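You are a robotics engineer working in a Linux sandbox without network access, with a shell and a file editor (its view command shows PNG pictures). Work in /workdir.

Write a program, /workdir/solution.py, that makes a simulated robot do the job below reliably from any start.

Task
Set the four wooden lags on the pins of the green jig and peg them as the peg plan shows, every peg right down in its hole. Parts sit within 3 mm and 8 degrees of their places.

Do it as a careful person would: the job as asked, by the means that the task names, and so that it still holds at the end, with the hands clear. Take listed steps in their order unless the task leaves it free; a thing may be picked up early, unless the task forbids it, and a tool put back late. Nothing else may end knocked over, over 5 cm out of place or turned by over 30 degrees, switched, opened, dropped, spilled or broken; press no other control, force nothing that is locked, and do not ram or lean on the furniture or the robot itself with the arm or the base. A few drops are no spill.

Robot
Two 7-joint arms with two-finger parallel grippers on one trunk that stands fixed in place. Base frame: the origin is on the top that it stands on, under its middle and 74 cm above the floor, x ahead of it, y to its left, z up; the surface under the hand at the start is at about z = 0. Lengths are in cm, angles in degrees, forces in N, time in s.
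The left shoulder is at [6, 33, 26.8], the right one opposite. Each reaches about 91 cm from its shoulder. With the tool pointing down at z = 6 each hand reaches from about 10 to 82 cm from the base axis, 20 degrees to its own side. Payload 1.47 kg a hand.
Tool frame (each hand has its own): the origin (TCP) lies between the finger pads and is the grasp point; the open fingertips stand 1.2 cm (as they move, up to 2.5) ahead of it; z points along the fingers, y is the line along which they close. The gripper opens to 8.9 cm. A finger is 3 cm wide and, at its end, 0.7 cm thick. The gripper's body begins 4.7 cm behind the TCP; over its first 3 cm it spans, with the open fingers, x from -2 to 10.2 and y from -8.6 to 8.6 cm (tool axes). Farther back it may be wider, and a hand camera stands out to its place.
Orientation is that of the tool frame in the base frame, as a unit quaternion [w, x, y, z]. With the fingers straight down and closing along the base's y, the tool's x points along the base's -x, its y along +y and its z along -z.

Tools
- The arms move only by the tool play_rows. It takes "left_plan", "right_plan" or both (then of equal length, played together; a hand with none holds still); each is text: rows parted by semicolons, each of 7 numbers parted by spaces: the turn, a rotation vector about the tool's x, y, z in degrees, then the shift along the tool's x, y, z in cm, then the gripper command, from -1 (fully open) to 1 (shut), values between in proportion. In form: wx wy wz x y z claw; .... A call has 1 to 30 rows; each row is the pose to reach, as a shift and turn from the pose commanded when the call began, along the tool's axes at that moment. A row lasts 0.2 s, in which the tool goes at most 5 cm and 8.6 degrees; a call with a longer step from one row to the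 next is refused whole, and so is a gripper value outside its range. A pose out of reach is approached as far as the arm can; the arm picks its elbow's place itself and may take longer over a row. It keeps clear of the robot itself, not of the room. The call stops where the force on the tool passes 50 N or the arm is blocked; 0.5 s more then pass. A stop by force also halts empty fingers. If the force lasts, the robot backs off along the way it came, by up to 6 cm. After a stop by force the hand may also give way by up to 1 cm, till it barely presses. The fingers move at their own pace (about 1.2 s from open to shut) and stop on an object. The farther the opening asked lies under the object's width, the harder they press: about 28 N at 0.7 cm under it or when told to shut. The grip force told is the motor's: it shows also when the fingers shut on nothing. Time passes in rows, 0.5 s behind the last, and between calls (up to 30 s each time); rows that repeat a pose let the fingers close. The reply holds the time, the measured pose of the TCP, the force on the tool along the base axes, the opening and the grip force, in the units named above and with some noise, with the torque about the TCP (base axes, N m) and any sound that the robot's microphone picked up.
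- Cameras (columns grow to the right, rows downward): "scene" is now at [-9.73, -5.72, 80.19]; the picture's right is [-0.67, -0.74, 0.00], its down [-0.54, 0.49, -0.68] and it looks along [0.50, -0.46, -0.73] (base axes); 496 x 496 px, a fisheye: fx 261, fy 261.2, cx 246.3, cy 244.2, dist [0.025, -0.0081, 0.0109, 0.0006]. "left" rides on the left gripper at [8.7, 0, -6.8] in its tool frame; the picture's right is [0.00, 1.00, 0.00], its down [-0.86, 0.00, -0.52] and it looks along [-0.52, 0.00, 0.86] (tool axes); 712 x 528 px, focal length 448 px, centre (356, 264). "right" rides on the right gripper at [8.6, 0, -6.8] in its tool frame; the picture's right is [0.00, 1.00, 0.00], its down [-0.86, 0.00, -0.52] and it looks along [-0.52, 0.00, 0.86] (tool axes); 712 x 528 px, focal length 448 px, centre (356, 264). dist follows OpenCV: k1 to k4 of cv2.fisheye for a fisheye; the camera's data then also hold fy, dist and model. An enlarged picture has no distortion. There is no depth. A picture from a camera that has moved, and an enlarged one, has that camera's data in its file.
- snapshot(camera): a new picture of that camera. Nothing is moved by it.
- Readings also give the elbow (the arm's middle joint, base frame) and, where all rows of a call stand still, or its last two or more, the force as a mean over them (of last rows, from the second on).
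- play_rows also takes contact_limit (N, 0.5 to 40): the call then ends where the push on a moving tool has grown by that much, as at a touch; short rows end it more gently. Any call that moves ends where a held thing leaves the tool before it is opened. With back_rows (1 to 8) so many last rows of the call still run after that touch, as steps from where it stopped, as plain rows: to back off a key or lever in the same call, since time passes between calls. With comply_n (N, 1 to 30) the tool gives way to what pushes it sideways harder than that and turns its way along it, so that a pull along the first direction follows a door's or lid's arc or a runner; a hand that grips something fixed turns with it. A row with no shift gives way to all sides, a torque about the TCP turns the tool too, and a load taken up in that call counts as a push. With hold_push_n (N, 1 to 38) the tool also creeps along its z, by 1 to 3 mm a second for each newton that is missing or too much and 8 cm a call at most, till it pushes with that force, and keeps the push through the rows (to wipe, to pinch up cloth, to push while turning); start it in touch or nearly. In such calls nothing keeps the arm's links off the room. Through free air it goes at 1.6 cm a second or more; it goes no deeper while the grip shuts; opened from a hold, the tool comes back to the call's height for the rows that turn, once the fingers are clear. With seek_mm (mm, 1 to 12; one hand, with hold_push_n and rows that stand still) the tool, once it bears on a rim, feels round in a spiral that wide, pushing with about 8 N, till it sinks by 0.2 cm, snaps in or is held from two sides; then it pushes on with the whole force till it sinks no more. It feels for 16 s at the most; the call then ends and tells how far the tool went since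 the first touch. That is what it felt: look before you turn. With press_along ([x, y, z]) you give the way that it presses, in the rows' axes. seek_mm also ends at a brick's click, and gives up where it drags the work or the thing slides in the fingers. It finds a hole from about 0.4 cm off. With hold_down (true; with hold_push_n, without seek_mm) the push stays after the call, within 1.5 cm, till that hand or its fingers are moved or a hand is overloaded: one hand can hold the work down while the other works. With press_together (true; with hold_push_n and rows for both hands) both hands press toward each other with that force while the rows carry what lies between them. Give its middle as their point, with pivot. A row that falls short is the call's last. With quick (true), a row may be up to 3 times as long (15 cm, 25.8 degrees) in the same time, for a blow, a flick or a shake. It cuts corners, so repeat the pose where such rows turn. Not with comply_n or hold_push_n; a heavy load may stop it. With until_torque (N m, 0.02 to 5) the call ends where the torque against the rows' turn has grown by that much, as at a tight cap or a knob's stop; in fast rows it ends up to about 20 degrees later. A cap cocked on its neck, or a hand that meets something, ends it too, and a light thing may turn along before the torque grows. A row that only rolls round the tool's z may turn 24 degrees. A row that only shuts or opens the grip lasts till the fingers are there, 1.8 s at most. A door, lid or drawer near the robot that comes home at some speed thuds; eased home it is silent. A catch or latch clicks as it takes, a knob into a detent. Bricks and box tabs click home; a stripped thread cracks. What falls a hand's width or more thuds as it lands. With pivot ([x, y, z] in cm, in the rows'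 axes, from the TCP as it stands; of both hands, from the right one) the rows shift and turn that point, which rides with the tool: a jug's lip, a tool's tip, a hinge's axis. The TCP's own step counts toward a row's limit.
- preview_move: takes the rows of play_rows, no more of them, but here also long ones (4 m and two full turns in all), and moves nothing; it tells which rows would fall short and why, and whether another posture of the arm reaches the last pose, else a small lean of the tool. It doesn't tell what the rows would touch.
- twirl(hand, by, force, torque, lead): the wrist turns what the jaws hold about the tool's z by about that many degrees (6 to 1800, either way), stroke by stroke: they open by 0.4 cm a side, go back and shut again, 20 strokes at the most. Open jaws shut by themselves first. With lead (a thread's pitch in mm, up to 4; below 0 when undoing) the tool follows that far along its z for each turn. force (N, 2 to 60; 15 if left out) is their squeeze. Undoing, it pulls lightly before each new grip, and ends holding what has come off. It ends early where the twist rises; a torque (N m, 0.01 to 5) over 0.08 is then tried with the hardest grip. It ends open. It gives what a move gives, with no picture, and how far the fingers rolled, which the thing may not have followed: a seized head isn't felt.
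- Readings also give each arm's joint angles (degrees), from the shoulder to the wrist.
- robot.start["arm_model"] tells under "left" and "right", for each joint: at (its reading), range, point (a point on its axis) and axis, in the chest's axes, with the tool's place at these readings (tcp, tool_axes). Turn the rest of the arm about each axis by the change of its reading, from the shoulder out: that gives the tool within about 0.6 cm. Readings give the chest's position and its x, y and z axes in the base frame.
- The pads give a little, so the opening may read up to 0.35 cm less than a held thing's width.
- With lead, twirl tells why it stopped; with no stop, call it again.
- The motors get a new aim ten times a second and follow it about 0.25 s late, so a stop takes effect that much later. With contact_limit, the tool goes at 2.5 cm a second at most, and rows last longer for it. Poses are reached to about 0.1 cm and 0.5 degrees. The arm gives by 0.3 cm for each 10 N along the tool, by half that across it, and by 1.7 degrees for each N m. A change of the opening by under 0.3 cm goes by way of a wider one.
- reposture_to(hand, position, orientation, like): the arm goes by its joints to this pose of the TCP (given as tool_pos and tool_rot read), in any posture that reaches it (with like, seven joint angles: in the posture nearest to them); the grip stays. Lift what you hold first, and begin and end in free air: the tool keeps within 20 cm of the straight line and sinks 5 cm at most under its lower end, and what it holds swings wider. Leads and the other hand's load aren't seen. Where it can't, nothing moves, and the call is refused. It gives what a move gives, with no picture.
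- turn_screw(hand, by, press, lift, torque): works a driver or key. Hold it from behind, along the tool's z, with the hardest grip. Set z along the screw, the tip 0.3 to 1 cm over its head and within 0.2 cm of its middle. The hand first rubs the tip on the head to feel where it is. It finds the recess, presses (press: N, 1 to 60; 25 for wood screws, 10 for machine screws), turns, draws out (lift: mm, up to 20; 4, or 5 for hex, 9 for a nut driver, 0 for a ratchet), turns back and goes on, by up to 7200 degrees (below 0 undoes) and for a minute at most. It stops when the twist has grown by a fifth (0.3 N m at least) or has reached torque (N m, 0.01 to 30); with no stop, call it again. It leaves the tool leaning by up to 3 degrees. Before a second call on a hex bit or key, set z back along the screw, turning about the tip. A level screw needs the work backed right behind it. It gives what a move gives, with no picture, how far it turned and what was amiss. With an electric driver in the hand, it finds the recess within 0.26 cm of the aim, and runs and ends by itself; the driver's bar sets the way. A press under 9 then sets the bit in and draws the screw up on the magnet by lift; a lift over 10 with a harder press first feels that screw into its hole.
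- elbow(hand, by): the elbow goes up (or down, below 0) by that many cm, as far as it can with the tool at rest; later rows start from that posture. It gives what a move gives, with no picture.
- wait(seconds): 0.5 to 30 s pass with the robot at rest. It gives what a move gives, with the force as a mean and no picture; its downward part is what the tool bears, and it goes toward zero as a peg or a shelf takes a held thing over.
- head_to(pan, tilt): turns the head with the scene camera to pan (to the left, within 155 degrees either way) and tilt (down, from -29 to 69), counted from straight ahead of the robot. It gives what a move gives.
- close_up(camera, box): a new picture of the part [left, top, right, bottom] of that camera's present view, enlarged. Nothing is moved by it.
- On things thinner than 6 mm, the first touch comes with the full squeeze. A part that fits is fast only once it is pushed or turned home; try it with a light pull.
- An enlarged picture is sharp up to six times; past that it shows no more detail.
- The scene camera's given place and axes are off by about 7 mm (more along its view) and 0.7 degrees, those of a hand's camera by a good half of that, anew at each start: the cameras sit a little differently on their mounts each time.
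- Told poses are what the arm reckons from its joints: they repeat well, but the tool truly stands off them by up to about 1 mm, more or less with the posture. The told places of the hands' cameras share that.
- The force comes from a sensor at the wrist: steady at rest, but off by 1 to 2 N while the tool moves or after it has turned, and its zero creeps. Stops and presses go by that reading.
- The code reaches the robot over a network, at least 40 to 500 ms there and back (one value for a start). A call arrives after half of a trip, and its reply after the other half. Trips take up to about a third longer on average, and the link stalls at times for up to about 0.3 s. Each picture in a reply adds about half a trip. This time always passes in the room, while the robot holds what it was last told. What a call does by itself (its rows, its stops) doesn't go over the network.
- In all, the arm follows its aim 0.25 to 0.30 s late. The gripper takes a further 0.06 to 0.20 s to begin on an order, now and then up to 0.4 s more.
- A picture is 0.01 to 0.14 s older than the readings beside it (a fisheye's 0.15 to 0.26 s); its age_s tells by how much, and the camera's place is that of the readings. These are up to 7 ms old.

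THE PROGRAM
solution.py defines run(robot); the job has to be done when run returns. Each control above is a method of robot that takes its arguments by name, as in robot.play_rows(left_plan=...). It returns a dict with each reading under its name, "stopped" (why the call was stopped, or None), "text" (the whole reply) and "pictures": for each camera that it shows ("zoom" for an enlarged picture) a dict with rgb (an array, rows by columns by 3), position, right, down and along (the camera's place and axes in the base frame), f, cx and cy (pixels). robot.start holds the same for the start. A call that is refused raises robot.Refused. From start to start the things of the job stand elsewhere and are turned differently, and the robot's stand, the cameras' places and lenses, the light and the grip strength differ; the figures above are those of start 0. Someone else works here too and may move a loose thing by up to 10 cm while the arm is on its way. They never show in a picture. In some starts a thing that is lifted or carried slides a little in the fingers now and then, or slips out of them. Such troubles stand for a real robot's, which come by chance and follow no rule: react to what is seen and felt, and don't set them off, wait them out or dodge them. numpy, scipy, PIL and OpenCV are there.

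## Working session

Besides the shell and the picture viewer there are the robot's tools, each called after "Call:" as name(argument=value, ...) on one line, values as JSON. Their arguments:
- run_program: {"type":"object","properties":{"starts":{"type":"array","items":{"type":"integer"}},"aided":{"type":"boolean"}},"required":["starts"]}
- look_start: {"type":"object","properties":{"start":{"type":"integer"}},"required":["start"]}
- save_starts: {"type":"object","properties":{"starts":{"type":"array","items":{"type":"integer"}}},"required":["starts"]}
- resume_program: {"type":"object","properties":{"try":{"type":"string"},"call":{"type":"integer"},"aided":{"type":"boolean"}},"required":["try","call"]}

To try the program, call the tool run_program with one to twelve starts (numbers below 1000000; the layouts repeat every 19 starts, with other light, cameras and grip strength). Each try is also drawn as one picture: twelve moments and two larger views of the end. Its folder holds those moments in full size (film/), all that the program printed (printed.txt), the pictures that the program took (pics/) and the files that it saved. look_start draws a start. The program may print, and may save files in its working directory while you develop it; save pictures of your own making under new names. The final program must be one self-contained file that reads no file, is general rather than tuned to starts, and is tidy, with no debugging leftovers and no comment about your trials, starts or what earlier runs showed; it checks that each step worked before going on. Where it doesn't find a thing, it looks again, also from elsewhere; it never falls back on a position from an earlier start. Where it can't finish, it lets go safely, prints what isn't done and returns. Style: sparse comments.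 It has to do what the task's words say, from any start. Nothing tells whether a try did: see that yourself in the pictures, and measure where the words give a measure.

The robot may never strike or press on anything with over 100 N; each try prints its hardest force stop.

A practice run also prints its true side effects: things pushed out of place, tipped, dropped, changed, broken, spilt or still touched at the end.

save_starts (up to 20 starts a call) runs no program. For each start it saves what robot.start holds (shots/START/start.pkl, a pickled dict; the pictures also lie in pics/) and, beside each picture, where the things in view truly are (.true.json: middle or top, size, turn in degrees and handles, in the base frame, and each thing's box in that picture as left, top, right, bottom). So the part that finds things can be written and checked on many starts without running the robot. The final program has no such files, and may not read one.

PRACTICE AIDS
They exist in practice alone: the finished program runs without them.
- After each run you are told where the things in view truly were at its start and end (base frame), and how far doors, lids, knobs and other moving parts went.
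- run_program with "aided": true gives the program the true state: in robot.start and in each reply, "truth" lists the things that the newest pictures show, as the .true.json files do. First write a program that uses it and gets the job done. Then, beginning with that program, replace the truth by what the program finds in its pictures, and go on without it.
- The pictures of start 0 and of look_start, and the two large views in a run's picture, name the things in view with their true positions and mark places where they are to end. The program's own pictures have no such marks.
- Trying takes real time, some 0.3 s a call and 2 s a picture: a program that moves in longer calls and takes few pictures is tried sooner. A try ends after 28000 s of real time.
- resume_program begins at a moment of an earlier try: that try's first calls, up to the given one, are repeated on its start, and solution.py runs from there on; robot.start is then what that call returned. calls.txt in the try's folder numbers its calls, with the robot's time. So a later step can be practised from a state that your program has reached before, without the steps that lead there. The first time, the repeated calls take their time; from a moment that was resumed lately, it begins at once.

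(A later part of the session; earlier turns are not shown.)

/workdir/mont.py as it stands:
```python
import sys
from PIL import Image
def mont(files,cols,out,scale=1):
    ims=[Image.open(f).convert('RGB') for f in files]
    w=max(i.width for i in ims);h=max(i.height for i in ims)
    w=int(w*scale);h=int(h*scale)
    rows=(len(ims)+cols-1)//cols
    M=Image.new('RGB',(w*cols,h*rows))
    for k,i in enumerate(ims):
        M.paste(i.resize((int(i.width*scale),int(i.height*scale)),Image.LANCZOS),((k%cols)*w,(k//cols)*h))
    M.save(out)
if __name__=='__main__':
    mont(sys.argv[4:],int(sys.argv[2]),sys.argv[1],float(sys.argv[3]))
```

```bash
cd /workdir; python3 mont.py v/a.png 3 0.9 $(for i in 1 2 3 6 7 9 11 15 18; do echo shots/$i/pics/000_right.png; done); python3 -c "
import pickle,json,numpy as np
for s in range(20):
    t=json.load(open(f'shots/{s}/pics/000_right.true.json'))['things']
    print(s,[(x) for x in t if x['tilt']!=0 or ('peg' in x['name'] and x['foot_top_z'][0]<0.3)])
for s in (2,3,18,6,9):
    t=json.load(open(f'shots/{s}/pics/000_right.true.json'))['things']
    print(s,[(x['name'][0],x['centre'][:2]) for x in t if 'peg' in x['name']])
"
```

```text
0 []
1 []
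2 []
3 []
4 []
5 []
6 [{'name': 'black peg', 'centre': [5.1, -69.8, 1.7], 'size': [1.3, 1.3, 3.3], 'yaw': 44.0, 'tilt': 0, 'foot_top_z': [0.0, 3.3], 'box': [387, 77, 404, 97]}]
7 [{'name': 'black peg', 'centre': [8.8, -55.7, 1.7], 'size': [1.3, 1.3, 3.3], 'yaw': 33.0, 'tilt': 0, 'foot_top_z': [0.0, 3.3], 'box': [534, 126, 557, 146]}]
8 []
9 [{'name': 'black peg', 'centre': [-1.0, -54.4, 1.7], 'size': [1.3, 1.3, 3.3], 'yaw': -73.0, 'tilt': 0, 'foot_top_z': [0.0, 3.3], 'box': [613, 0, 652, 22]}]
10 []
11 [{'name': 'black peg', 'centre': [4.0, -50.4, 1.7], 'size': [1.3, 1.3, 3.3], 'yaw': -83.0, 'tilt': 0, 'foot_top_z': [0.0, 3.3], 'box': [628, 79, 661, 100]}]
12 []
13 []
14 [{'name': 'black peg', 'centre': [2.8, -57.6, 1.7], 'size': [1.3, 1.3, 3.3], 'yaw': -83.0, 'tilt': 0, 'foot_top_z': [0.0, 3.3], 'box': [540, 52, 566, 72]}]
15 [{'name': 'black peg', 'centre': [22.8, -57.2, 1.7], 'size': [1.3, 1.3, 3.3], 'yaw': 94.0, 'tilt': 0, 'foot_top_z': [0.0, 3.3], 'box': [496, 256, 513, 278]}]
16 []
17 [{'name': 'black peg', 'centre': [2.8, -58.3, 1.7], 'size': [1.3, 1.3, 3.3], 'yaw': -152.0, 'tilt': 0, 'foot_top_z': [0.0, 3.3], 'box': [518, 54, 542, 74]}]
18 []
19 []
2 [('b', [13.0, -45.5]), ('b', [13.0, -49.5]), ('b', [13.0, -53.5]), ('r', [29.0, -49.5]), ('b', [17.0, -45.5]), ('b', [17.0, -49.5]), ('b', [17.0, -53.5]), ('b', [21.0, -45.5]), ('b', [21.0, -49.5]), ('b', [21.0, -53.5]), ('b', [25.0, -45.5]), ('b', [25.0, -49.5])]
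3 [('b', [13.0, -50.5]), ('b', [13.0, -54.5]), ('b', [13.0, -58.5]), ('b', [17.0, -50.5]), ('b', [17.0, -54.5]), ('b', [17.0, -58.5]), ('b', [21.0, -50.5]), ('b', [21.0, -54.5]), ('b', [21.0, -58.5]), ('b', [25.0, -50.5]), ('b', [25.0, -54.5]), ('b', [25.0, -58.5])]
18 [('b', [13.0, -50.5]), ('b', [13.0, -54.5]), ('b', [13.0, -58.5]), ('b', [17.0, -50.5]), ('b', [17.0, -54.5]), ('b', [17.0, -58.5]), ('b', [21.0, -50.5]), ('b', [21.0, -54.5]), ('b', [21.0, -58.5]), ('b', [25.0, -50.5]), ('b', [25.0, -54.5]), ('b', [25.0, -58.5])]
6 [('b', [13.0, -60.5]), ('b', [13.0, -64.5]), ('b', [5.1, -69.8]), ('r', [29.0, -64.5]), ('b', [17.0, -60.5]), ('b', [17.0, -64.5]), ('b', [17.0, -68.5]), ('b', [21.0, -60.5]), ('b', [21.0, -64.5]), ('b', [21.0, -68.5]), ('b', [25.0, -60.5]), ('b', [25.0, -64.5])]
9 [('b', [13.0, -50.5]), ('b', [13.0, -54.5]), ('b', [-1.0, -54.4]), ('r', [29.0, -54.5]), ('b', [17.0, -50.5]), ('b', [17.0, -54.5]), ('b', [17.0, -58.5]), ('b', [21.0, -50.5]), ('b', [21.0, -54.5]), ('b', [21.0, -58.5]), ('b', [25.0, -50.5]), ('b', [25.0, -54.5])]
```

View /workdir/v/a.png

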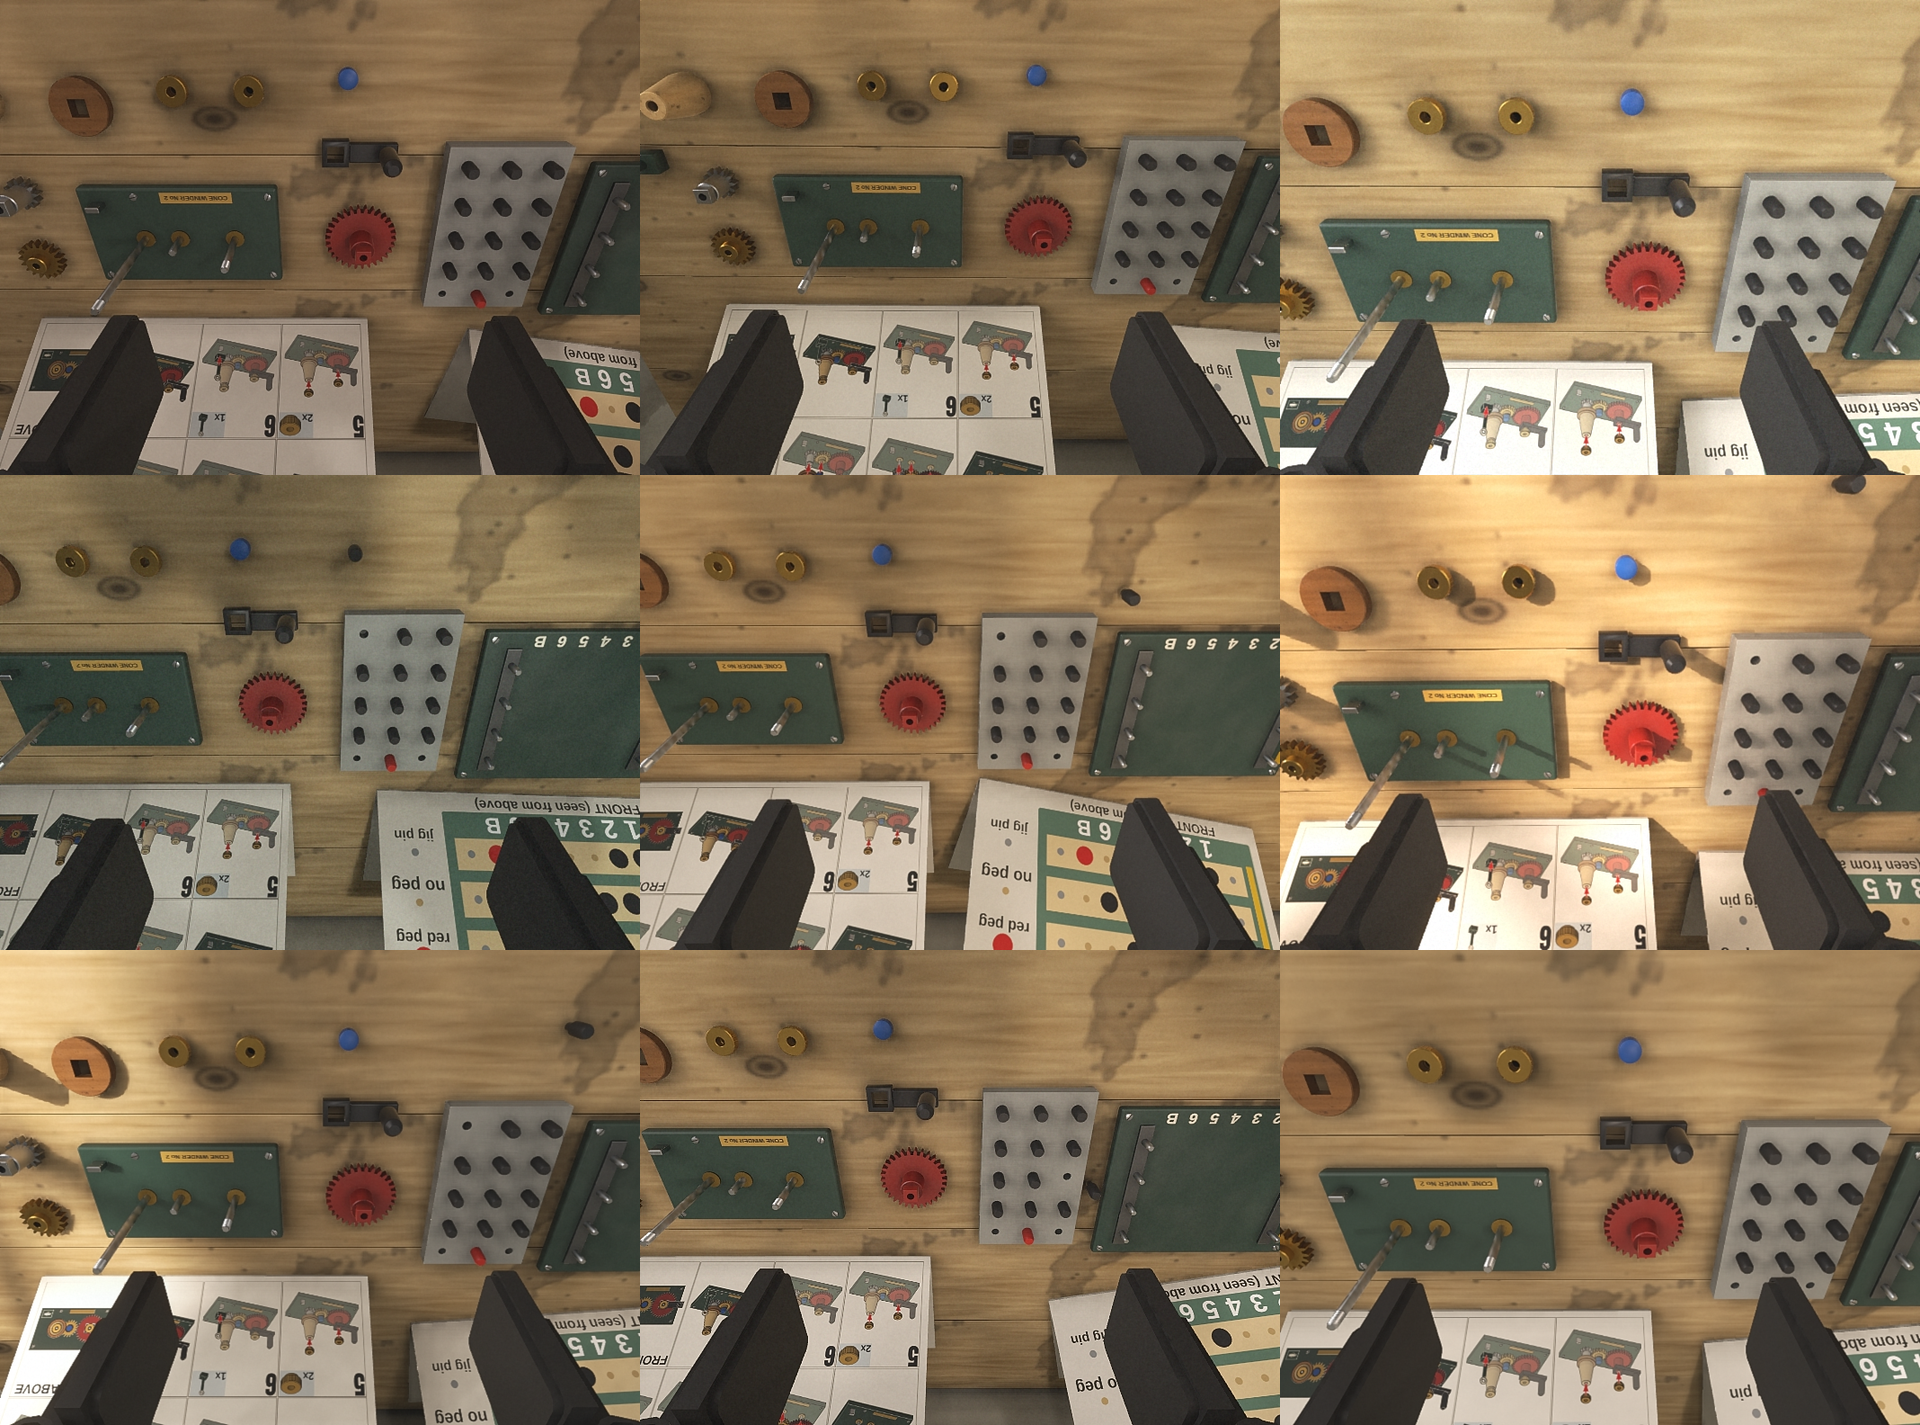

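Call:
look_start(start=2)

```text
time: 0.0
left_tool_pos: [46.31, -0.57, 31.53]
left_tool_rot: [0.0, -0.001, 1.0, 0.0]
left_wrist_force: [0.0, 0.0, 0.0]
left_torque: [0.0, 0.0, 0.0]
left_opening: 8.88
left_finger_force: 0.1
left_joint angles: [30.5, 9.1, 10.3, 91.7, -1.7, 79.3, -138.9]
left_elbow: [13.92, 27.2, 54.88]
right_tool_pos: [6.81, -73.03, 35.49]
right_tool_rot: [0.0, 0.0, 1.0, 0.001]
right_wrist_force: [0.0, 0.0, 0.0]
right_torque: [0.0, 0.0, 0.0]
right_opening: 8.88
right_finger_force: 0.1
right_joint angles: [-87.1, -14.9, -1.5, 111.6, -0.4, 83.4, 91.6]
right_elbow: [5.71, -30.61, 56.49]
chest position: [0.0, 0.01, 26.81]
chest axes: [[1.0, 0.0, 0.0], [0.0, 1.0, 0.0], [0.0, 0.0, 1.0]]
head pan, tilt: [-5.9, 68.1]
pictures: runs/002_start2/pics/000_scene.png, runs/002_start2/pics/000_right.png, runs/002_start2/pics/000_left.png
```

```bash
cd /workdir; python3 -c "
from PIL import Image
a=Image.open('runs/002_start2/pics/000_scene.png').resize((1240,1240),Image.LANCZOS); a.save('v/a.png')
a=Image.open('shots/2/pics/000_scene.png').crop((180,90,400,310)).resize((1100,1100),Image.LANCZOS); a.save('v/b.png')
"
```

```text
(no output)
```

View /workdir/v/b.png

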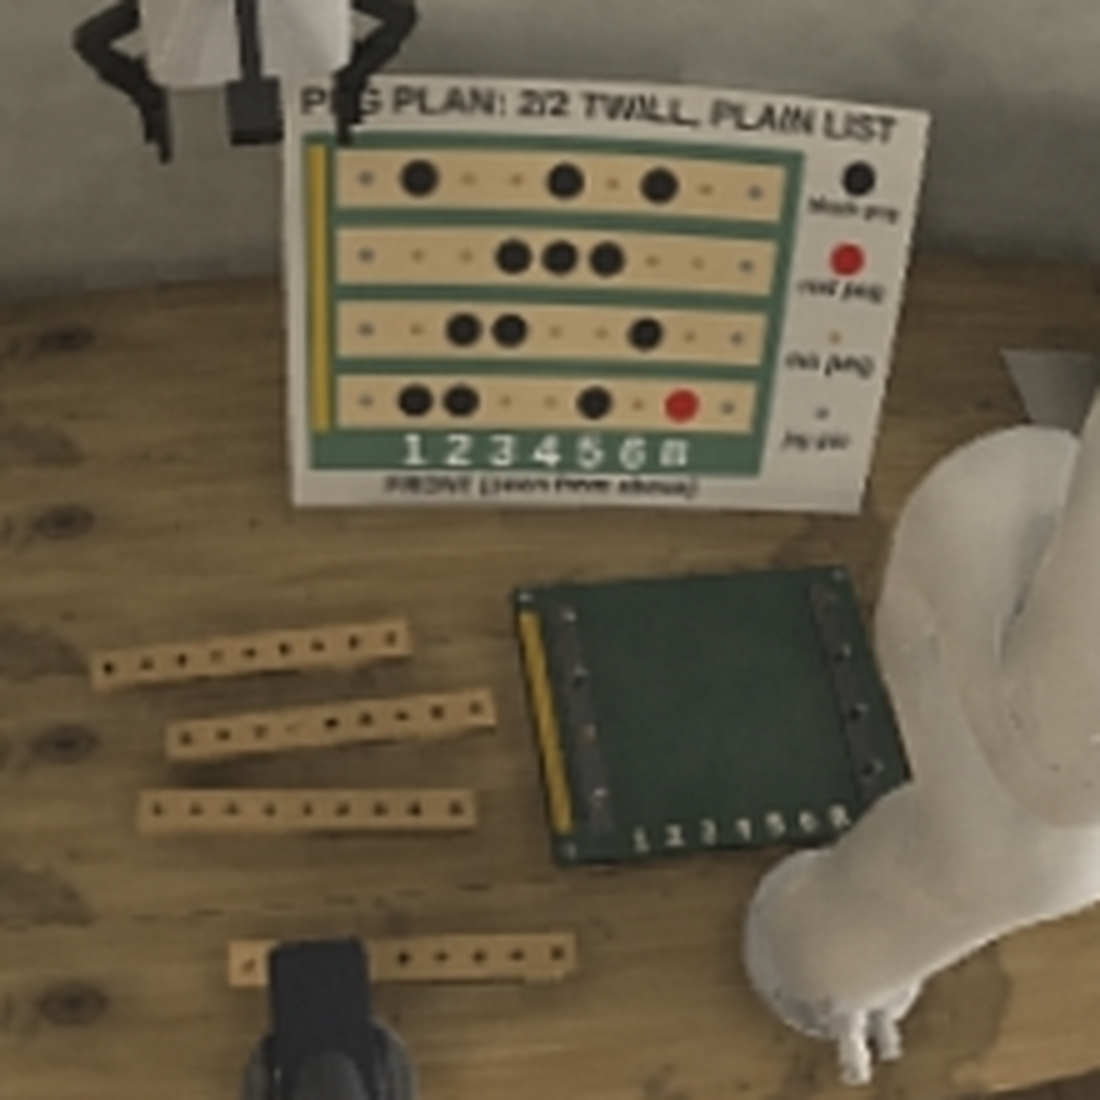

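View /workdir/runs/002_start2/pics/000_scene.png

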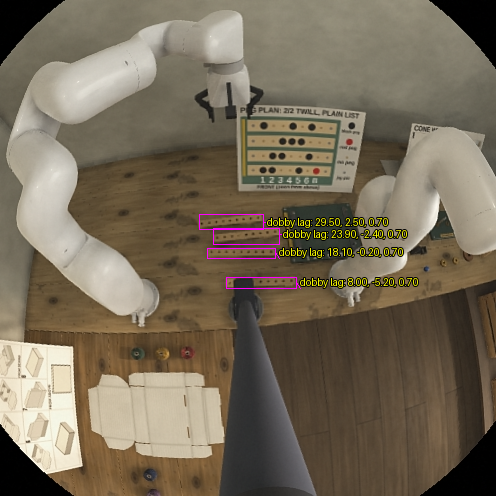

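```bash
cd /workdir; mkdir -p dev; cat > dev/base0.py <<'E'
import time, pickle
import numpy as np
from scipy.spatial.transform import Rotation as Rot

def down(yaw, lean=0.0):
    """Tool pointing down with its x (camera side) at azimuth yaw; lean turns it about its y."""
    c, s = np.cos(np.radians(yaw)), np.sin(np.radians(yaw))
    R = np.array([[c, s, 0], [s, -c, 0], [0, 0, -1.0]])
    return R @ Rot.from_rotvec([0, np.radians(lean), 0]).as_matrix()

class B:
    def __init__(s, robot):
        s.r = robot; s.last = robot.start; s.grip = {'left': -1, 'right': -1}; s.n = 0
    def pose(s, h):
        w, x, y, z = s.last[h + '_tool_rot']
        return np.array(s.last[h + '_tool_pos'], float), Rot.from_quat([x, y, z, w]).as_matrix()
    def rows(s, h, p, R, g=None, step=4.0, ast=7.0, hold=0):
        p0, R0 = s.pose(h)
        g = s.grip[h] if g is None else g
        d = R0.T @ (np.array(p, float) - p0); w = Rot.from_matrix(R0.T @ R).as_rotvec(degrees=True)
        n = int(max(1, np.ceil(np.linalg.norm(d) / step), np.ceil(np.linalg.norm(w) / ast)))
        return ';'.join(' '.join('%.3f' % v for v in [*(w * min(1,k / n)), *(d * min(1,k / n)), g]) for k in range(1, n + 1+hold))
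    def move(s, h, p, R, g=None, step=4.0, hold=0, **kw):
        t = time.time()
        o = s.r.play_rows(**{h + '_plan': s.rows(h, p, R, g, step, hold=hold)}, **kw)
        if g is not None: s.grip[h] = g
        s.last = o
        print('move', h, np.round(p, 2), '->', o[h + '_tool_pos'], o[h + '_joint angles'], 'F', o[h+'_wrist_force'], 'op', o[h+'_opening'], o['stopped'], list(o['pictures']), 't', o['time'], 'real %.1f' % (time.time() - t))
        return o
    def prev(s, h, p, R):
        t = time.time()
        o = s.r.preview_move(**{h + '_plan': s.rows(h, p, R, None, 1000, 1000)})
        return o, time.time() - t
    def snap(s, cam, name, box=None):
        t = time.time()
        o = s.r.snapshot(camera=cam) if box is None else s.r.close_up(camera=cam, box=box)
        d = {k: v for k, v in o.items() if k != 'pictures'}
        d['pictures'] = {c: dict(p) for c, p in o['pictures'].items()}
        d['last'] = {k: v for k, v in s.last.items() if k != 'pictures'}
        pickle.dump(d, open(name + '.pkl', 'wb'))
        print('snap', name, list(o), 'real %.1f' % (time.time() - t))
        return o
E
cat dev/base0.py > solution.py; cat >> solution.py <<'E'
def run(robot):
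    b = B(robot)
    o = b.move('right', [22, -64, 20], down(180))
    print(o['text'])
    b.snap('right', 'a')
    o = b.move('right', [25, -64.5, 9], down(180))
    b.snap('right', 'b')
    print(b.snap('right', 'bz', [256, 164, 456, 364])['text'])
    for p, yaw in [([15.5,-36,4],0),([15.5,-36,4],-90),([15.5,-43,4],0),([15.5,-43,4],-90),([20,-43,4],-90),([28,-43,4],-90),([28,-43,4],180)]:
        o, t = b.prev('right', p, down(yaw))
        print(p, yaw, '%.1f' % t, {k: v for k, v in o.items() if k != 'pictures'})
    o = b.move('right', [28, -55, 22], down(-90))
    b.snap('right', 'c')
    o = b.move('right', [26, -48, 14], down(-90))
    b.snap('right', 'd')
    o = b.move('right', [25, -53, 8], down(-90))
    b.snap('right', 'e')
    b.snap('right', 'ez', [206, 164, 506, 364])
    o = b.move('left', [22, -15, 22], down(90))
    b.snap('left', 'f')
    o = b.move('left', [18, -12, 8], down(90))
    b.snap('left', 'g')
    b.snap('scene', 'h')
E
```

```text
(no output)
```

Call:
run_program(starts=[0], aided=true)

```text
start 0: the program ran to its end; ended at 15 s after 24 calls; force stops 0; side effects: none; picture: runs/003_start0/film.png
truly, at the start (base frame, cm): dobby lag middle [8.2, -15.8, 0.7], turned -84.0 degrees; black peg middle [13.0, -60.5, 2.2], turned -90.0 degrees; black peg middle [13.0, -64.5, 2.2], turned -90.0 degrees; black peg middle [13.0, -68.5, 2.2], turned -90.0 degrees; red peg middle [29.0, -64.5, 2.2], turned -90.0 degrees; dobby lag middle [18.1, -14.0, 0.7], turned -93.0 degrees; black peg middle [17.0, -60.5, 2.2], turned -90.0 degrees; black peg middle [17.0, -64.5, 2.2], turned -90.0 degrees; black peg middle [17.0, -68.5, 2.2], turned -90.0 degrees; dobby lag middle [25.7, -18.2, 0.7], turned -91.0 degrees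; black peg middle [21.0, -60.5, 2.2], turned -90.0 degrees; black peg middle [21.0, -64.5, 2.2], turned -90.0 degrees; black peg middle [21.0, -68.5, 2.2], turned -90.0 degrees; dobby lag middle [33.9, -24.4, 0.7], turned -72.0 degrees; black peg middle [25.0, -60.5, 2.2], turned -90.0 degrees; black peg middle [25.0, -64.5, 2.2], turned -90.0 degrees
truly, at the end (base frame, cm): dobby lag middle [8.2, -15.8, 0.7], turned -84.0 degrees; dobby lag middle [18.1, -14.0, 0.7], turned -93.0 degrees; black peg middle [17.0, -60.5, 2.2], turned -90.0 degrees; dobby lag middle [25.7, -18.2, 0.7], turned -91.0 degrees; black peg middle [21.0, -60.5, 2.2], turned -90.0 degrees; dobby lag middle [33.9, -24.4, 0.7], turned -72.0 degrees; black peg middle [25.0, -60.5, 2.2], turned -90.0 degrees; peg plan middle [50.7, -49.5, 13.3], turned -87.0 degrees; red spool middle [-11.5, 3.0, 1.1], turned 0.0 degrees; mailer right front ear middle [-19.6, 2.2, 0.2], turned to -0.0 degrees (shut 90.0, open 0.0); green spool middle [-11.5, 19.0, 1.1], turned 0.0 degrees; mailer right side middle [-19.6, 11.3, 0.2], turned to 0.0 degrees (shut 90.0, open 0.0)
truly, parts that move: mailer right front ear turns from 90 (shut) to 0 (open) degrees: -0 at the start, -0 to -0 on the way, -0 at the end; mailer right side turns from 90 (shut) to 0 (open) degrees: 0 at the start, 0 to 0 on the way, 0 at the end
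 -18.2, 0.7], 'size': [21.2, 2.6, 1.4], 'yaw': -91.0, 'tilt': 0, 'foot_top_z': [0.0, 1.4]}, {'name': 'black peg', 'centre': [21.0, -60.5, 2.2], 'size': [1.3, 1.3, 3.3], 'yaw': -90.0, 'tilt': 0, 'foot_top_z': [0.5, 3.8]}, {'name': 'black peg', 'centre': [21.0, -64.5, 2.2], 'size': [1.3, 1.3, 3.3], 'yaw': -90.0, 'tilt': 0, 'foot_top_z': [0.5, 3.8]}, {'name': 'black peg', 'centre': [21.0, -68.5, 2.2], 'size': [1.3, 1.3, 3.3], 'yaw': -90.0, 'tilt': 0, 'foot_top_z': [0.5, 3.8]}, {'name': 'dobby lag', 'centre': [33.9, -24.4, 0.7], 'size': [21.2, 2.6, 1.4], 'yaw': -72.0, 'tilt': 0, 'foot_top_z': [0.0, 1.4]}, {'name': 'black peg', 'centre': [25.0, -60.5, 2.2], 'size': [1.3, 1.3, 3.3], 'yaw': -90.0, 'tilt': 0, 'foot_top_z': [0.5, 3.8]}, {'name': 'black peg', 'centre': [25.0, -64.5, 2.2], 'size': [1.3, 1.3, 3.3], 'yaw': -90.0, 'tilt': 0, 'foot_top_z': [0.5, 3.8]}, {'name': 'black peg', 'centre': [25.0, -68.5, 2.2], 'size': [1.3, 1.3, 3.3], 'yaw': -90.0, 'tilt': 0, 'foot_top_z': [0.5, 3.8]}, {'name': 'large gear wheel', 'centre': [22.0, -78.5, 2.3], 'size': [8.0, 7.9, 4.6], 'yaw': -90.0, 'tilt': 0, 'foot_top_z': [0.0, 4.6]}, {'name': 'peg plan', 'centre': [50.7, -49.5, 13.3], 'size': [42.0, 19.3, 26.5], 'yaw': -87.0, 'tilt': 0, 'foot_top_z': [0.0, 26.5]}]}
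move right [ 28 -55  22] -> [27.98, -55.01, 22.0] [-55.6, -31.8, 9.5, 147.1, 5.3, 64.3, 40.2] F [0.2, 0.1, -0.1] op 8.88 None [] t 7.1 real 2.3
snap c ['stopped', 'text', 'taken', 'truth', 'pictures'] real 1.7
move right [ 26 -48  14] -> [25.97, -47.97, 13.96] [-50.5, -41.3, 14.6, 166.1, 11.8, 54.7, 43.9] F [-0.6, 0.2, -0.1] op 8.88 None [] t 8.4 real 0.8
snap d ['stopped', 'text', 'taken', 'truth', 'pictures'] real 0.8
move right [ 25 -53   8] -> [25.07, -53.05, 8.02] [-56.6, -22.7, 11.8, 166.3, 7.6, 36.3, 38.2] F [-0.3, 0.3, 0.3] op 8.88 None [] t 9.6 real 1.1
snap e ['stopped', 'text', 'taken', 'truth', 'pictures'] real 1.0
snap ez ['stopped', 'text', '2.37 times; it has an f, cx and cy of its own', 'truth', 'pictures'] real 0.7
move left [ 22 -15  22] -> [21.96, -15.02, 22.06] [2.0, 30.4, 82.2, 107.7, -32.0, 71.0, -175.0] F [0.2, 0.4, -0.1] op 8.88 None [] t 13.3 real 3.1
snap f ['stopped', 'text', 'taken', 'truth', 'pictures'] real 1.7
move left [ 18 -12   8] -> [17.96, -11.97, 7.95] [5.0, 40.4, 75.0, 125.0, -49.9, 55.1, -160.2] F [-0.1, 0.2, -0.2] op 8.88 None [] t 14.8 real 1.3
snap g ['stopped', 'text', 'taken', 'truth', 'pictures'] real 1.1
snap h ['stopped', 'text', 'taken', 'truth', 'pictures'] real 1.2
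```

```bash
cd /workdir/runs/003_start0; ls . pics; sed "s/'truth'.*//" printed.txt | cut -c1-900; cat calls.txt | cut -c1-150 | head -8; cd /workdir; python3 mont.py v/a.png 3 0.9 $(ls runs/003_start0/pics/*.png | tail -n 10 | head -9)
```

```text
.:
a.pkl
b.pkl
bz.pkl
c.pkl
calls.txt
d.pkl
e.pkl
ez.pkl
f.pkl
film
film.png
g.pkl
h.pkl
pics
printed.txt
solution.py

pics:
000_left.json
000_left.png
000_right.json
000_right.png
000_scene.json
000_scene.png
002_right.json
002_right.png
004_right.json
004_right.png
005_zoom.json
005_zoom.png
015_right.json
015_right.png
017_right.json
017_right.png
019_right.json
019_right.png
020_zoom.json
020_zoom.png
023_left.json
023_left.png
025_left.json
025_left.png
026_scene.json
026_scene.png
move right [ 22 -64  20] -> [22.04, -63.95, 19.95] [-77.0, -22.3, 13.5, 143.2, 5.8, 58.8, 112.6] F [0.1, -0.1, 0.0] op 8.88 None [] t 1.8 real 1.9
time: 1.8
left_tool_pos: [46.29, -0.87, 33.39]
left_tool_rot: [0.0, 0.001, 1.0, 0.0]
left_wrist_force: [-0.4, 0.4, 0.3]
left_torque: [-0.06, -0.06, 0.0]
left_opening: 8.88
left_finger_force: 0.1
left_joint angles: [30.9, 9.7, 10.3, 87.9, -1.8, 82.6, -138.8]
left_elbow: [14.09, 27.03, 54.78]
right_tool_pos: [22.04, -63.95, 19.95]
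right_tool_rot: [-0.001, 0.001, 1.0, 0.0]
right_wrist_force: [0.1, -0.1, 0.0]
right_torque: [0.01, 0.01, 0.0]
right_opening: 8.88
right_finger_force: 0.1
right_joint angles: [-77.0, -22.3, 13.5, 143.2, 5.8, 58.8, 112.6]
right_elbow: [5.68, -26.5, 55.81]
right joints allow a turn about the tool's z of: [110.0, -350.0]
chest position: [-0.0, 0.0, 26.8]
chest axes: [[1.0, 0.0, 0.0], [0.0, 1.0, 0.0], [0.0, 0.0, 1.0]]
head pan, tilt: [-42.4, 47.2]
snap a ['stopped', 'text', 'taken', 
move right [ 25.  -64.5   9. ] -> [25.05, -64.46, 9.06] [-75.7, -5.7, 17.1, 148.5, 3.1, 37.1, 118.4] F [-0.1, 0.0, -0.1] op 8.88 None [] t 3.1 real 0.9
snap b ['stopped', 'text', 'taken', 
snap bz ['stopped', 'text', '2.64 times; it has an f, cx and cy of its own', 
2.64 times; it has an f, cx and cy of its own
[15.5, -36, 4] 0 0.6 {'stopped': None, 'text': 'right hand would fall short: row 1 (row 1: joint 2, 4 at its end (1 is at the shoulder); short by 8.8 cm and 52.0 degrees; no clear posture reaches the last pose from here)', 'right hand would fall short': 'row 1 (row 1: joint 2, 4 at its end (1 is at the shoulder); short by 8.8 cm and 52.0 degrees; no clear posture reaches the last pose from here)', 
[15.5, -36, 4] -90 0.4 {'stopped': None, 'text': 'right hand would fall short: row 1 (row 1: joint 2, 4 at its end (1 is at the shoulder); short by 8.9 cm and 25.0 degrees; no clear posture reaches the last pose from here)', 'right hand would fall short': 'row 1 (row 1: joint 2, 4 at its end (1 is at the shoulder); short by 8.9 cm and 25.0 degrees; no clear posture reaches the last pose from here)', 
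[15.5, -43, 4] 0 0.7 {'stopped': None, 'text': "right hand would fall short: row 1 (row 1: the arm would meet the robot's body; short by 4.6 cm and 35.0 degrees; another posture of the arm reaches the last pose)", 'right hand would fall short': "row 1 (row 1: the arm would meet the robot's body; short by 4.6 cm and 35.0 degrees; another posture of the arm reaches the last pose)", 
[15.5, -43, 4] -90 0.4 {'stopped': None, 'text': "right hand would fall short: row 1 (row 1: the arm would meet the robot's body; short by 5.1 cm and 19.0 degrees; another posture of the arm reaches the last pose)", 'right hand would fall short': "row 1 (row 1: the arm would meet the robot's body; short by 5.1 cm and 19.0 degrees; another posture of the arm reaches the last pose)", 
[20, -43, 4] -90 0.5 {'stopped': None, 'text': "right hand would fall short: row 1 (row 1: the arm would meet the robot's body; short by 2.0 cm and 8.0 degrees; another posture of the arm reaches the last pose)", 'right hand would fall short': "row 1 (row 1: the arm would meet the robot's body; short by 2.0 cm and 8.0 degrees; another posture of the arm reaches the last pose)", 
[28, -43, 4] -90 0.2 {'stopped': None, 'text': 'every row is in reach', 'every row is in reach': '', 
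[28, -43, 4] 180 0.1 {'stopped': None, 'text': 'every row is in reach', 'every row is in reach': '', 
move right [ 28 -55  22] -> [27.98, -55.01, 22.0] [-55.6, -31.8, 9.5, 147.1, 5.3, 64.3, 40.2] F [0.2, 0.1, -0.1] op 8.88 None [] t 7.1 real 2.3
snap c ['stopped', 'text', 'taken', 
move right [ 26 -48  14] -> [25.97, -47.97, 13.96] [-50.5, -41.3, 14.6, 166.1, 11.8, 54.7, 43.9] F [-0.6, 0.2, -0.1] op 8.88 None [] t 8.4 real 0.8
snap d ['stopped', 'text', 'taken', 
move right [ 25 -53   8] -> [25.07, -53.05, 8.02] [-56.6, -22.7, 11.8, 166.3, 7.6, 36.3, 38.2] F [-0.3, 0.3, 0.3] op 8.88 None [] t 9.6 real 1.1
snap e ['stopped', 'text', 'taken', 
snap ez ['stopped', 'text', '2.37 times; it has an f, cx and cy of its own', 
move left [ 22 -15  22] -> [21.96, -15.02, 22.06] [2.0, 30.4, 82.2, 107.7, -32.0, 71.0, -175.0] F [0.2, 0.4, -0.1] op 8.88 None [] t 13.3 real 3.1
snap f ['stopped', 'text', 'taken', 
move left [ 18 -12   8] -> [17.96, -11.97, 7.95] [5.0, 40.4, 75.0, 125.0, -49.9, 55.1, -160.2] F [-0.1, 0.2, -0.2] op 8.88 None [] t 14.8 real 1.3
snap g ['stopped', 'text', 'taken', 
snap h ['stopped', 'text', 'taken', 
1 1.8 s play_rows
2 1.9 s snapshot
3 3.1 s play_rows
4 3.2 s snapshot
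5 3.3 s close_up
6 3.4 s preview_move
7 3.5 s preview_move
8 3.5 s preview_move
```

View /workdir/v/a.png

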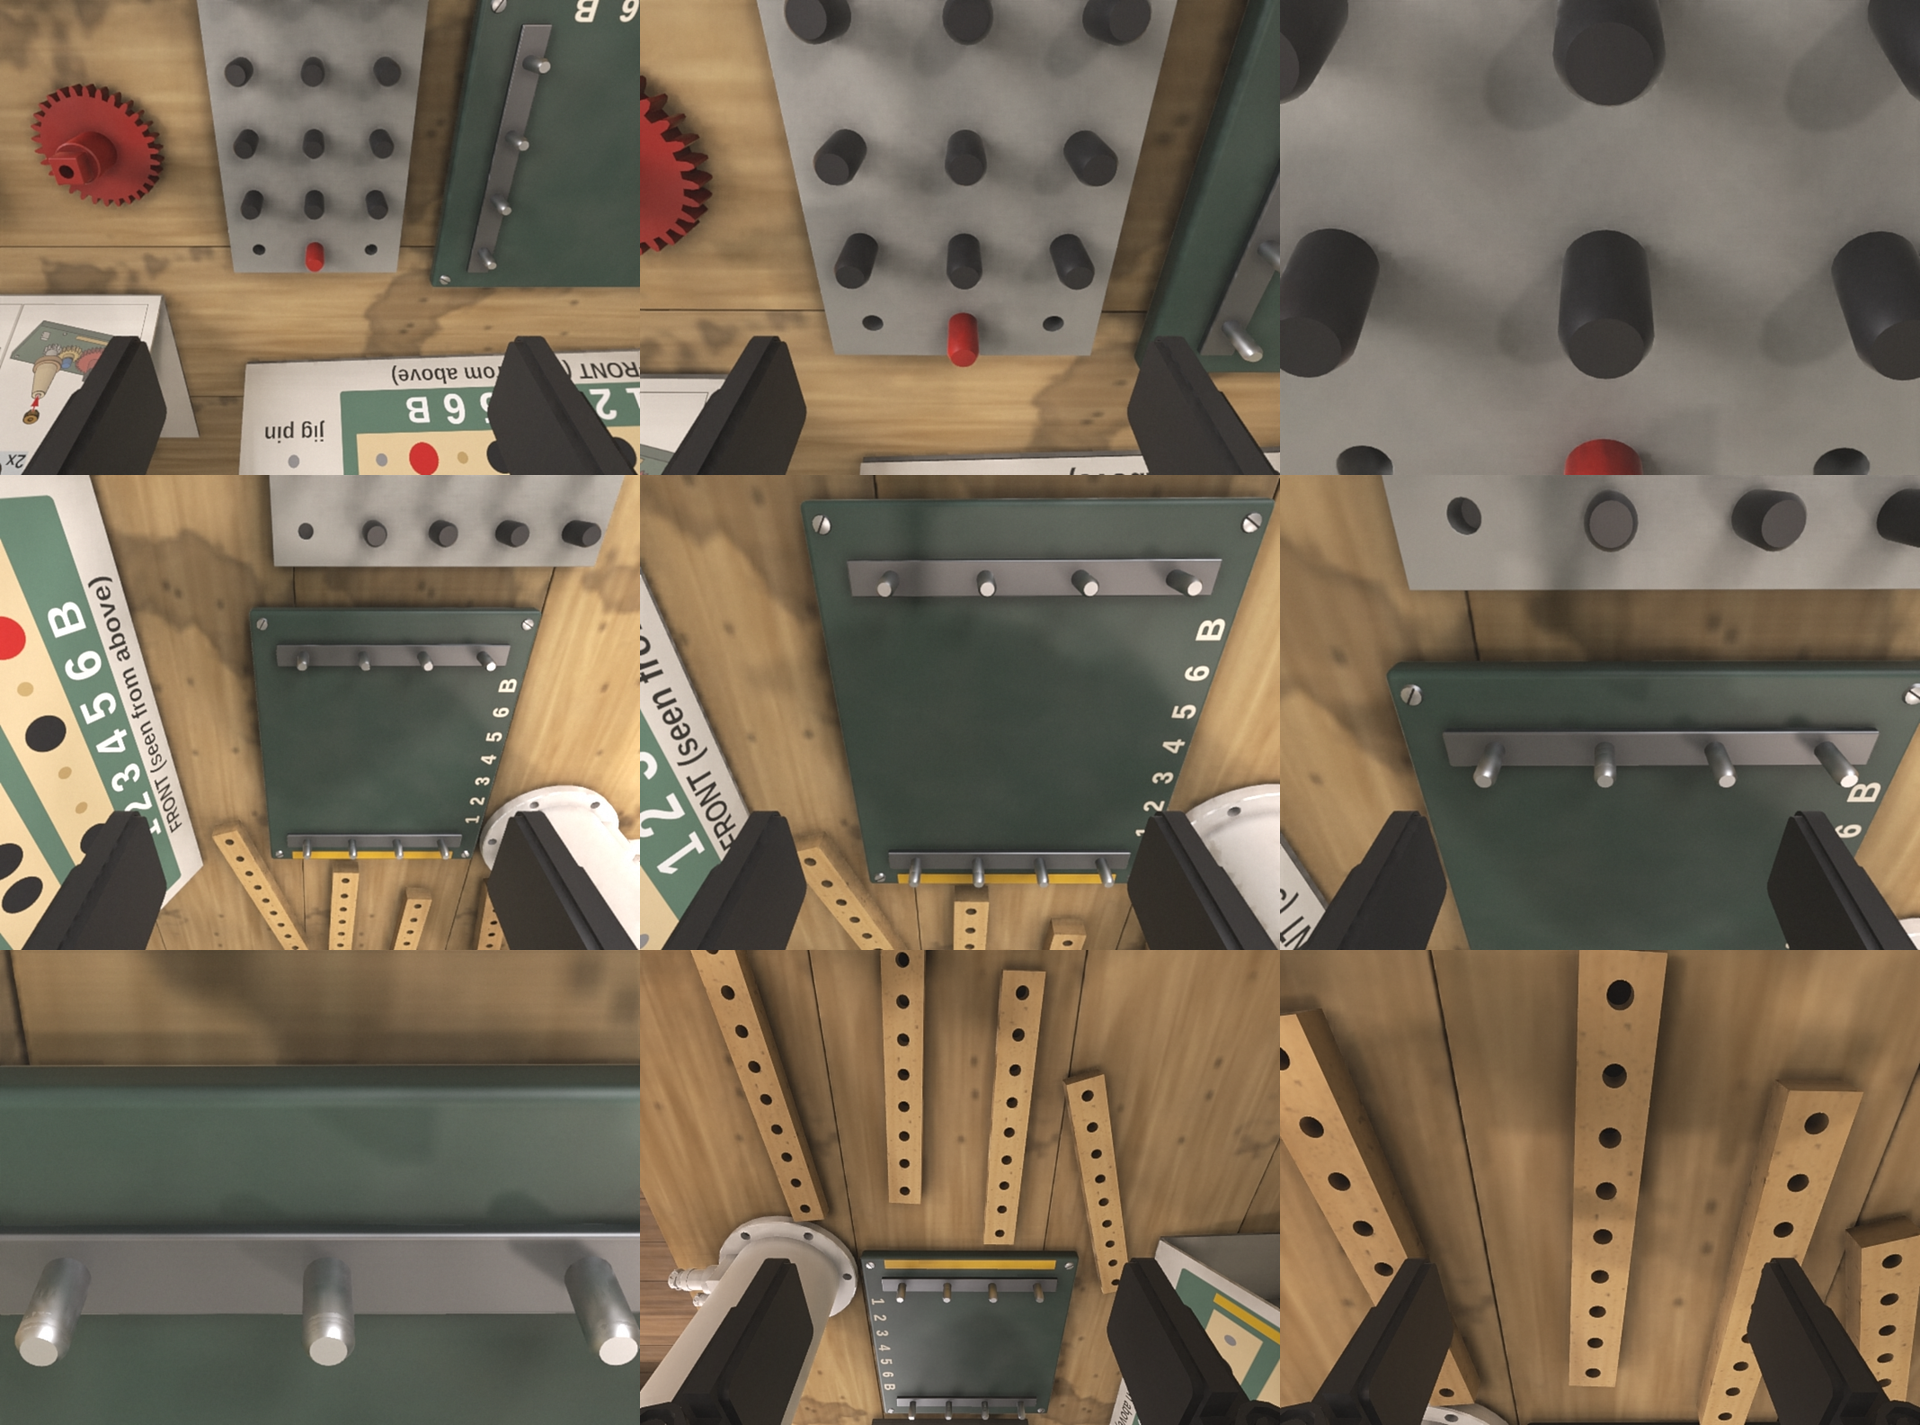

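```bash
cd /workdir; cat > dev/u.py <<'E'
import pickle, numpy as np, cv2, json
from PIL import Image
from scipy.spatial.transform import Rotation as Rot
np.set_printoptions(precision=3, suppress=True, linewidth=170)
def load(f):
    d=pickle.load(open(f,'rb')); p=list(d['pictures'].values())[0]; p['last']=d.get('last'); p['truth']=d.get('truth'); return p
def Rc(p): return np.array([p['right'],p['down'],p['along']]).T
def proj(p,X):
    c=(np.asarray(X,float)-p['position'])@Rc(p)
    return np.stack([p['cx']+p['f']*c[...,0]/c[...,2],p['cy']+p['f']*c[...,1]/c[...,2]],-1)
def ray(p,uv):
    uv=np.asarray(uv,float)
    return np.stack([(uv[...,0]-p['cx'])/p['f'],(uv[...,1]-p['cy'])/p['f'],np.ones(uv.shape[:-1])],-1)@Rc(p).T
def onz(p,uv,z):
    d=ray(p,uv); return p['position']+d*((z-p['position'][2])/d[...,2:3])
def ortho(p,x0,x1,y0,y1,z,s=30):
    xs=np.arange(x1,x0,-1/s); ys=np.arange(y1,y0,-1/s)
    X,Y=np.meshgrid(xs,ys,indexing='ij')
    uv=proj(p,np.stack([X,Y,np.full_like(X,z)],-1)).astype(np.float32)
    return cv2.remap(np.asarray(p['rgb']),uv[...,0],uv[...,1],cv2.INTER_CUBIC)
def tri(obs):
    A=np.zeros((3,3));b=np.zeros(3)
    for p,uv in obs:
        d=ray(p,uv);d/=np.linalg.norm(d);M=np.eye(3)-np.outer(d,d);A+=M;b+=M@p['position']
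    return np.linalg.solve(A,b)
E
cat > /tmp/t.py <<'E'
import sys; sys.path.insert(0,'dev')
from u import *
P={k:load(f'runs/003_start0/{k}.pkl') for k in 'a b bz c d e ez f g'.split()}
for k,p in P.items(): print(k,p['position'],p['f'],p['cx'],p['cy'],p['rgb'].shape,p['age_s'])
m=lambda x,y,c,r:((x-640*c)/.9,(y-475*r)/.9)
for c,d,e in [((303,667),(885,590),(1485,777)),((364,667),(987,590),(1605,780)),((428,667),(1090,589),(1727,779)),((491,666),(1194,588),(1849,779))]:
    print(tri([(P['c'],m(*c,0,1)),(P['d'],m(*d,1,1)),(P['e'],m(*e,2,1))]))
for d in [(914,884),(979,884),(1044,884),(1109,883)]: print(onz(P['d'],m(*d,1,1),3.8))
for d in [(805,508),(1272,508),(872,882),(822,524),(1252,522),(880,878)]: print('corner',onz(P['d'],m(*d,1,1),1.2))
for d in [(903,960),(903,1001),(903,1039),(903,1074),(904,1106),(904,1136),(904,1163),(905,1190),(1022,992),(1018,1035),(1015,1070),(1011,1102),(1009,1132),(1006,1160),(1004,1185),(1002,1209),(1000,1233)]: print('hole',onz(P['f'],m(*d,1,2),1.4))
E
python3 /tmp/t.py; python3 -c "
import pickle
print(pickle.load(open('runs/003_start0/d.pkl','rb'))['truth'][-3:])
print([t for t in pickle.load(open('runs/003_start0/e.pkl','rb'))['truth'] if 'lag' not in t['name'] and ' peg' not in t['name']])"
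```

```text
a [ 13.31 -63.92  26.88] 447.9 356.0 264.0 (528, 712, 3) 0.093
b [ 16.26 -64.49  15.96] 447.9 356.0 264.0 (528, 712, 3) 0.098
bz [ 16.26 -64.51  15.96] 1182.4 356.0 264.0 (528, 712, 3) 0.108
c [ 27.88 -63.61  28.94] 447.9 356.0 264.0 (528, 712, 3) 0.101
d [ 25.83 -56.62  20.86] 447.9 356.0 264.0 (528, 712, 3) 0.119
e [ 24.93 -61.68  14.91] 447.9 356.0 264.0 (528, 712, 3) 0.114
ez [ 24.9  -61.65  14.9 ] 1063.0 356.0 264.0 (528, 712, 3) 0.091
f [21.95 -6.48 28.67] 447.9 356.0 264.0 (528, 712, 3) 0.101
g [18.02 -3.42 14.54] 447.9 356.0 264.0 (528, 712, 3) 0.086
[ 29.107 -52.272   3.751]
[ 24.877 -52.326   3.96 ]
[ 20.625 -52.397   4.064]
[ 16.481 -52.504   4.218]
[ 29.093 -33.026   3.8  ]
[ 24.771 -33.033   3.8  ]
[ 20.459 -33.04    3.8  ]
[ 16.175 -33.151   3.8  ]
corner [ 32.709 -55.21    1.2  ]
corner [ 12.376 -55.129   1.2  ]
corner [ 32.786 -29.665   1.2  ]
corner [ 32.082 -54.572   1.2  ]
corner [ 13.039 -54.579   1.2  ]
corner [ 32.123 -30.14    1.2  ]
hole [18.619 -7.297  1.4  ]
hole [18.471 -9.503  1.4  ]
hole [ 18.32  -11.746   1.4  ]
hole [ 18.168 -14.004   1.4  ]
hole [ 18.087 -16.253   1.4  ]
hole [ 17.936 -18.544   1.4  ]
hole [ 17.789 -20.775   1.4  ]
hole [ 17.709 -23.187   1.4  ]
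hole [25.778 -8.956  1.4  ]
hole [ 25.733 -11.455   1.4  ]
hole [ 25.711 -13.692   1.4  ]
hole [ 25.601 -15.919   1.4  ]
hole [ 25.616 -18.185   1.4  ]
hole [ 25.545 -20.477   1.4  ]
hole [ 25.531 -22.685   1.4  ]
hole [ 25.509 -24.965   1.4  ]
hole [ 25.486 -27.421   1.4  ]
[{'name': 'black peg', 'centre': [25.0, -64.5, 2.2], 'size': [1.3, 1.3, 3.3], 'yaw': -90.0, 'tilt': 0, 'foot_top_z': [0.5, 3.8]}, {'name': 'black peg', 'centre': [25.0, -68.5, 2.2], 'size': [1.3, 1.3, 3.3], 'yaw': -90.0, 'tilt': 0, 'foot_top_z': [0.5, 3.8]}, {'name': 'peg plan', 'centre': [50.7, -49.5, 13.3], 'size': [42.0, 19.3, 26.5], 'yaw': -87.0, 'tilt': 0, 'foot_top_z': [0.0, 26.5]}]
[{'name': 'peg plan', 'centre': [50.7, -49.5, 13.3], 'size': [42.0, 19.3, 26.5], 'yaw': -87.0, 'tilt': 0, 'foot_top_z': [0.0, 26.5]}]
```

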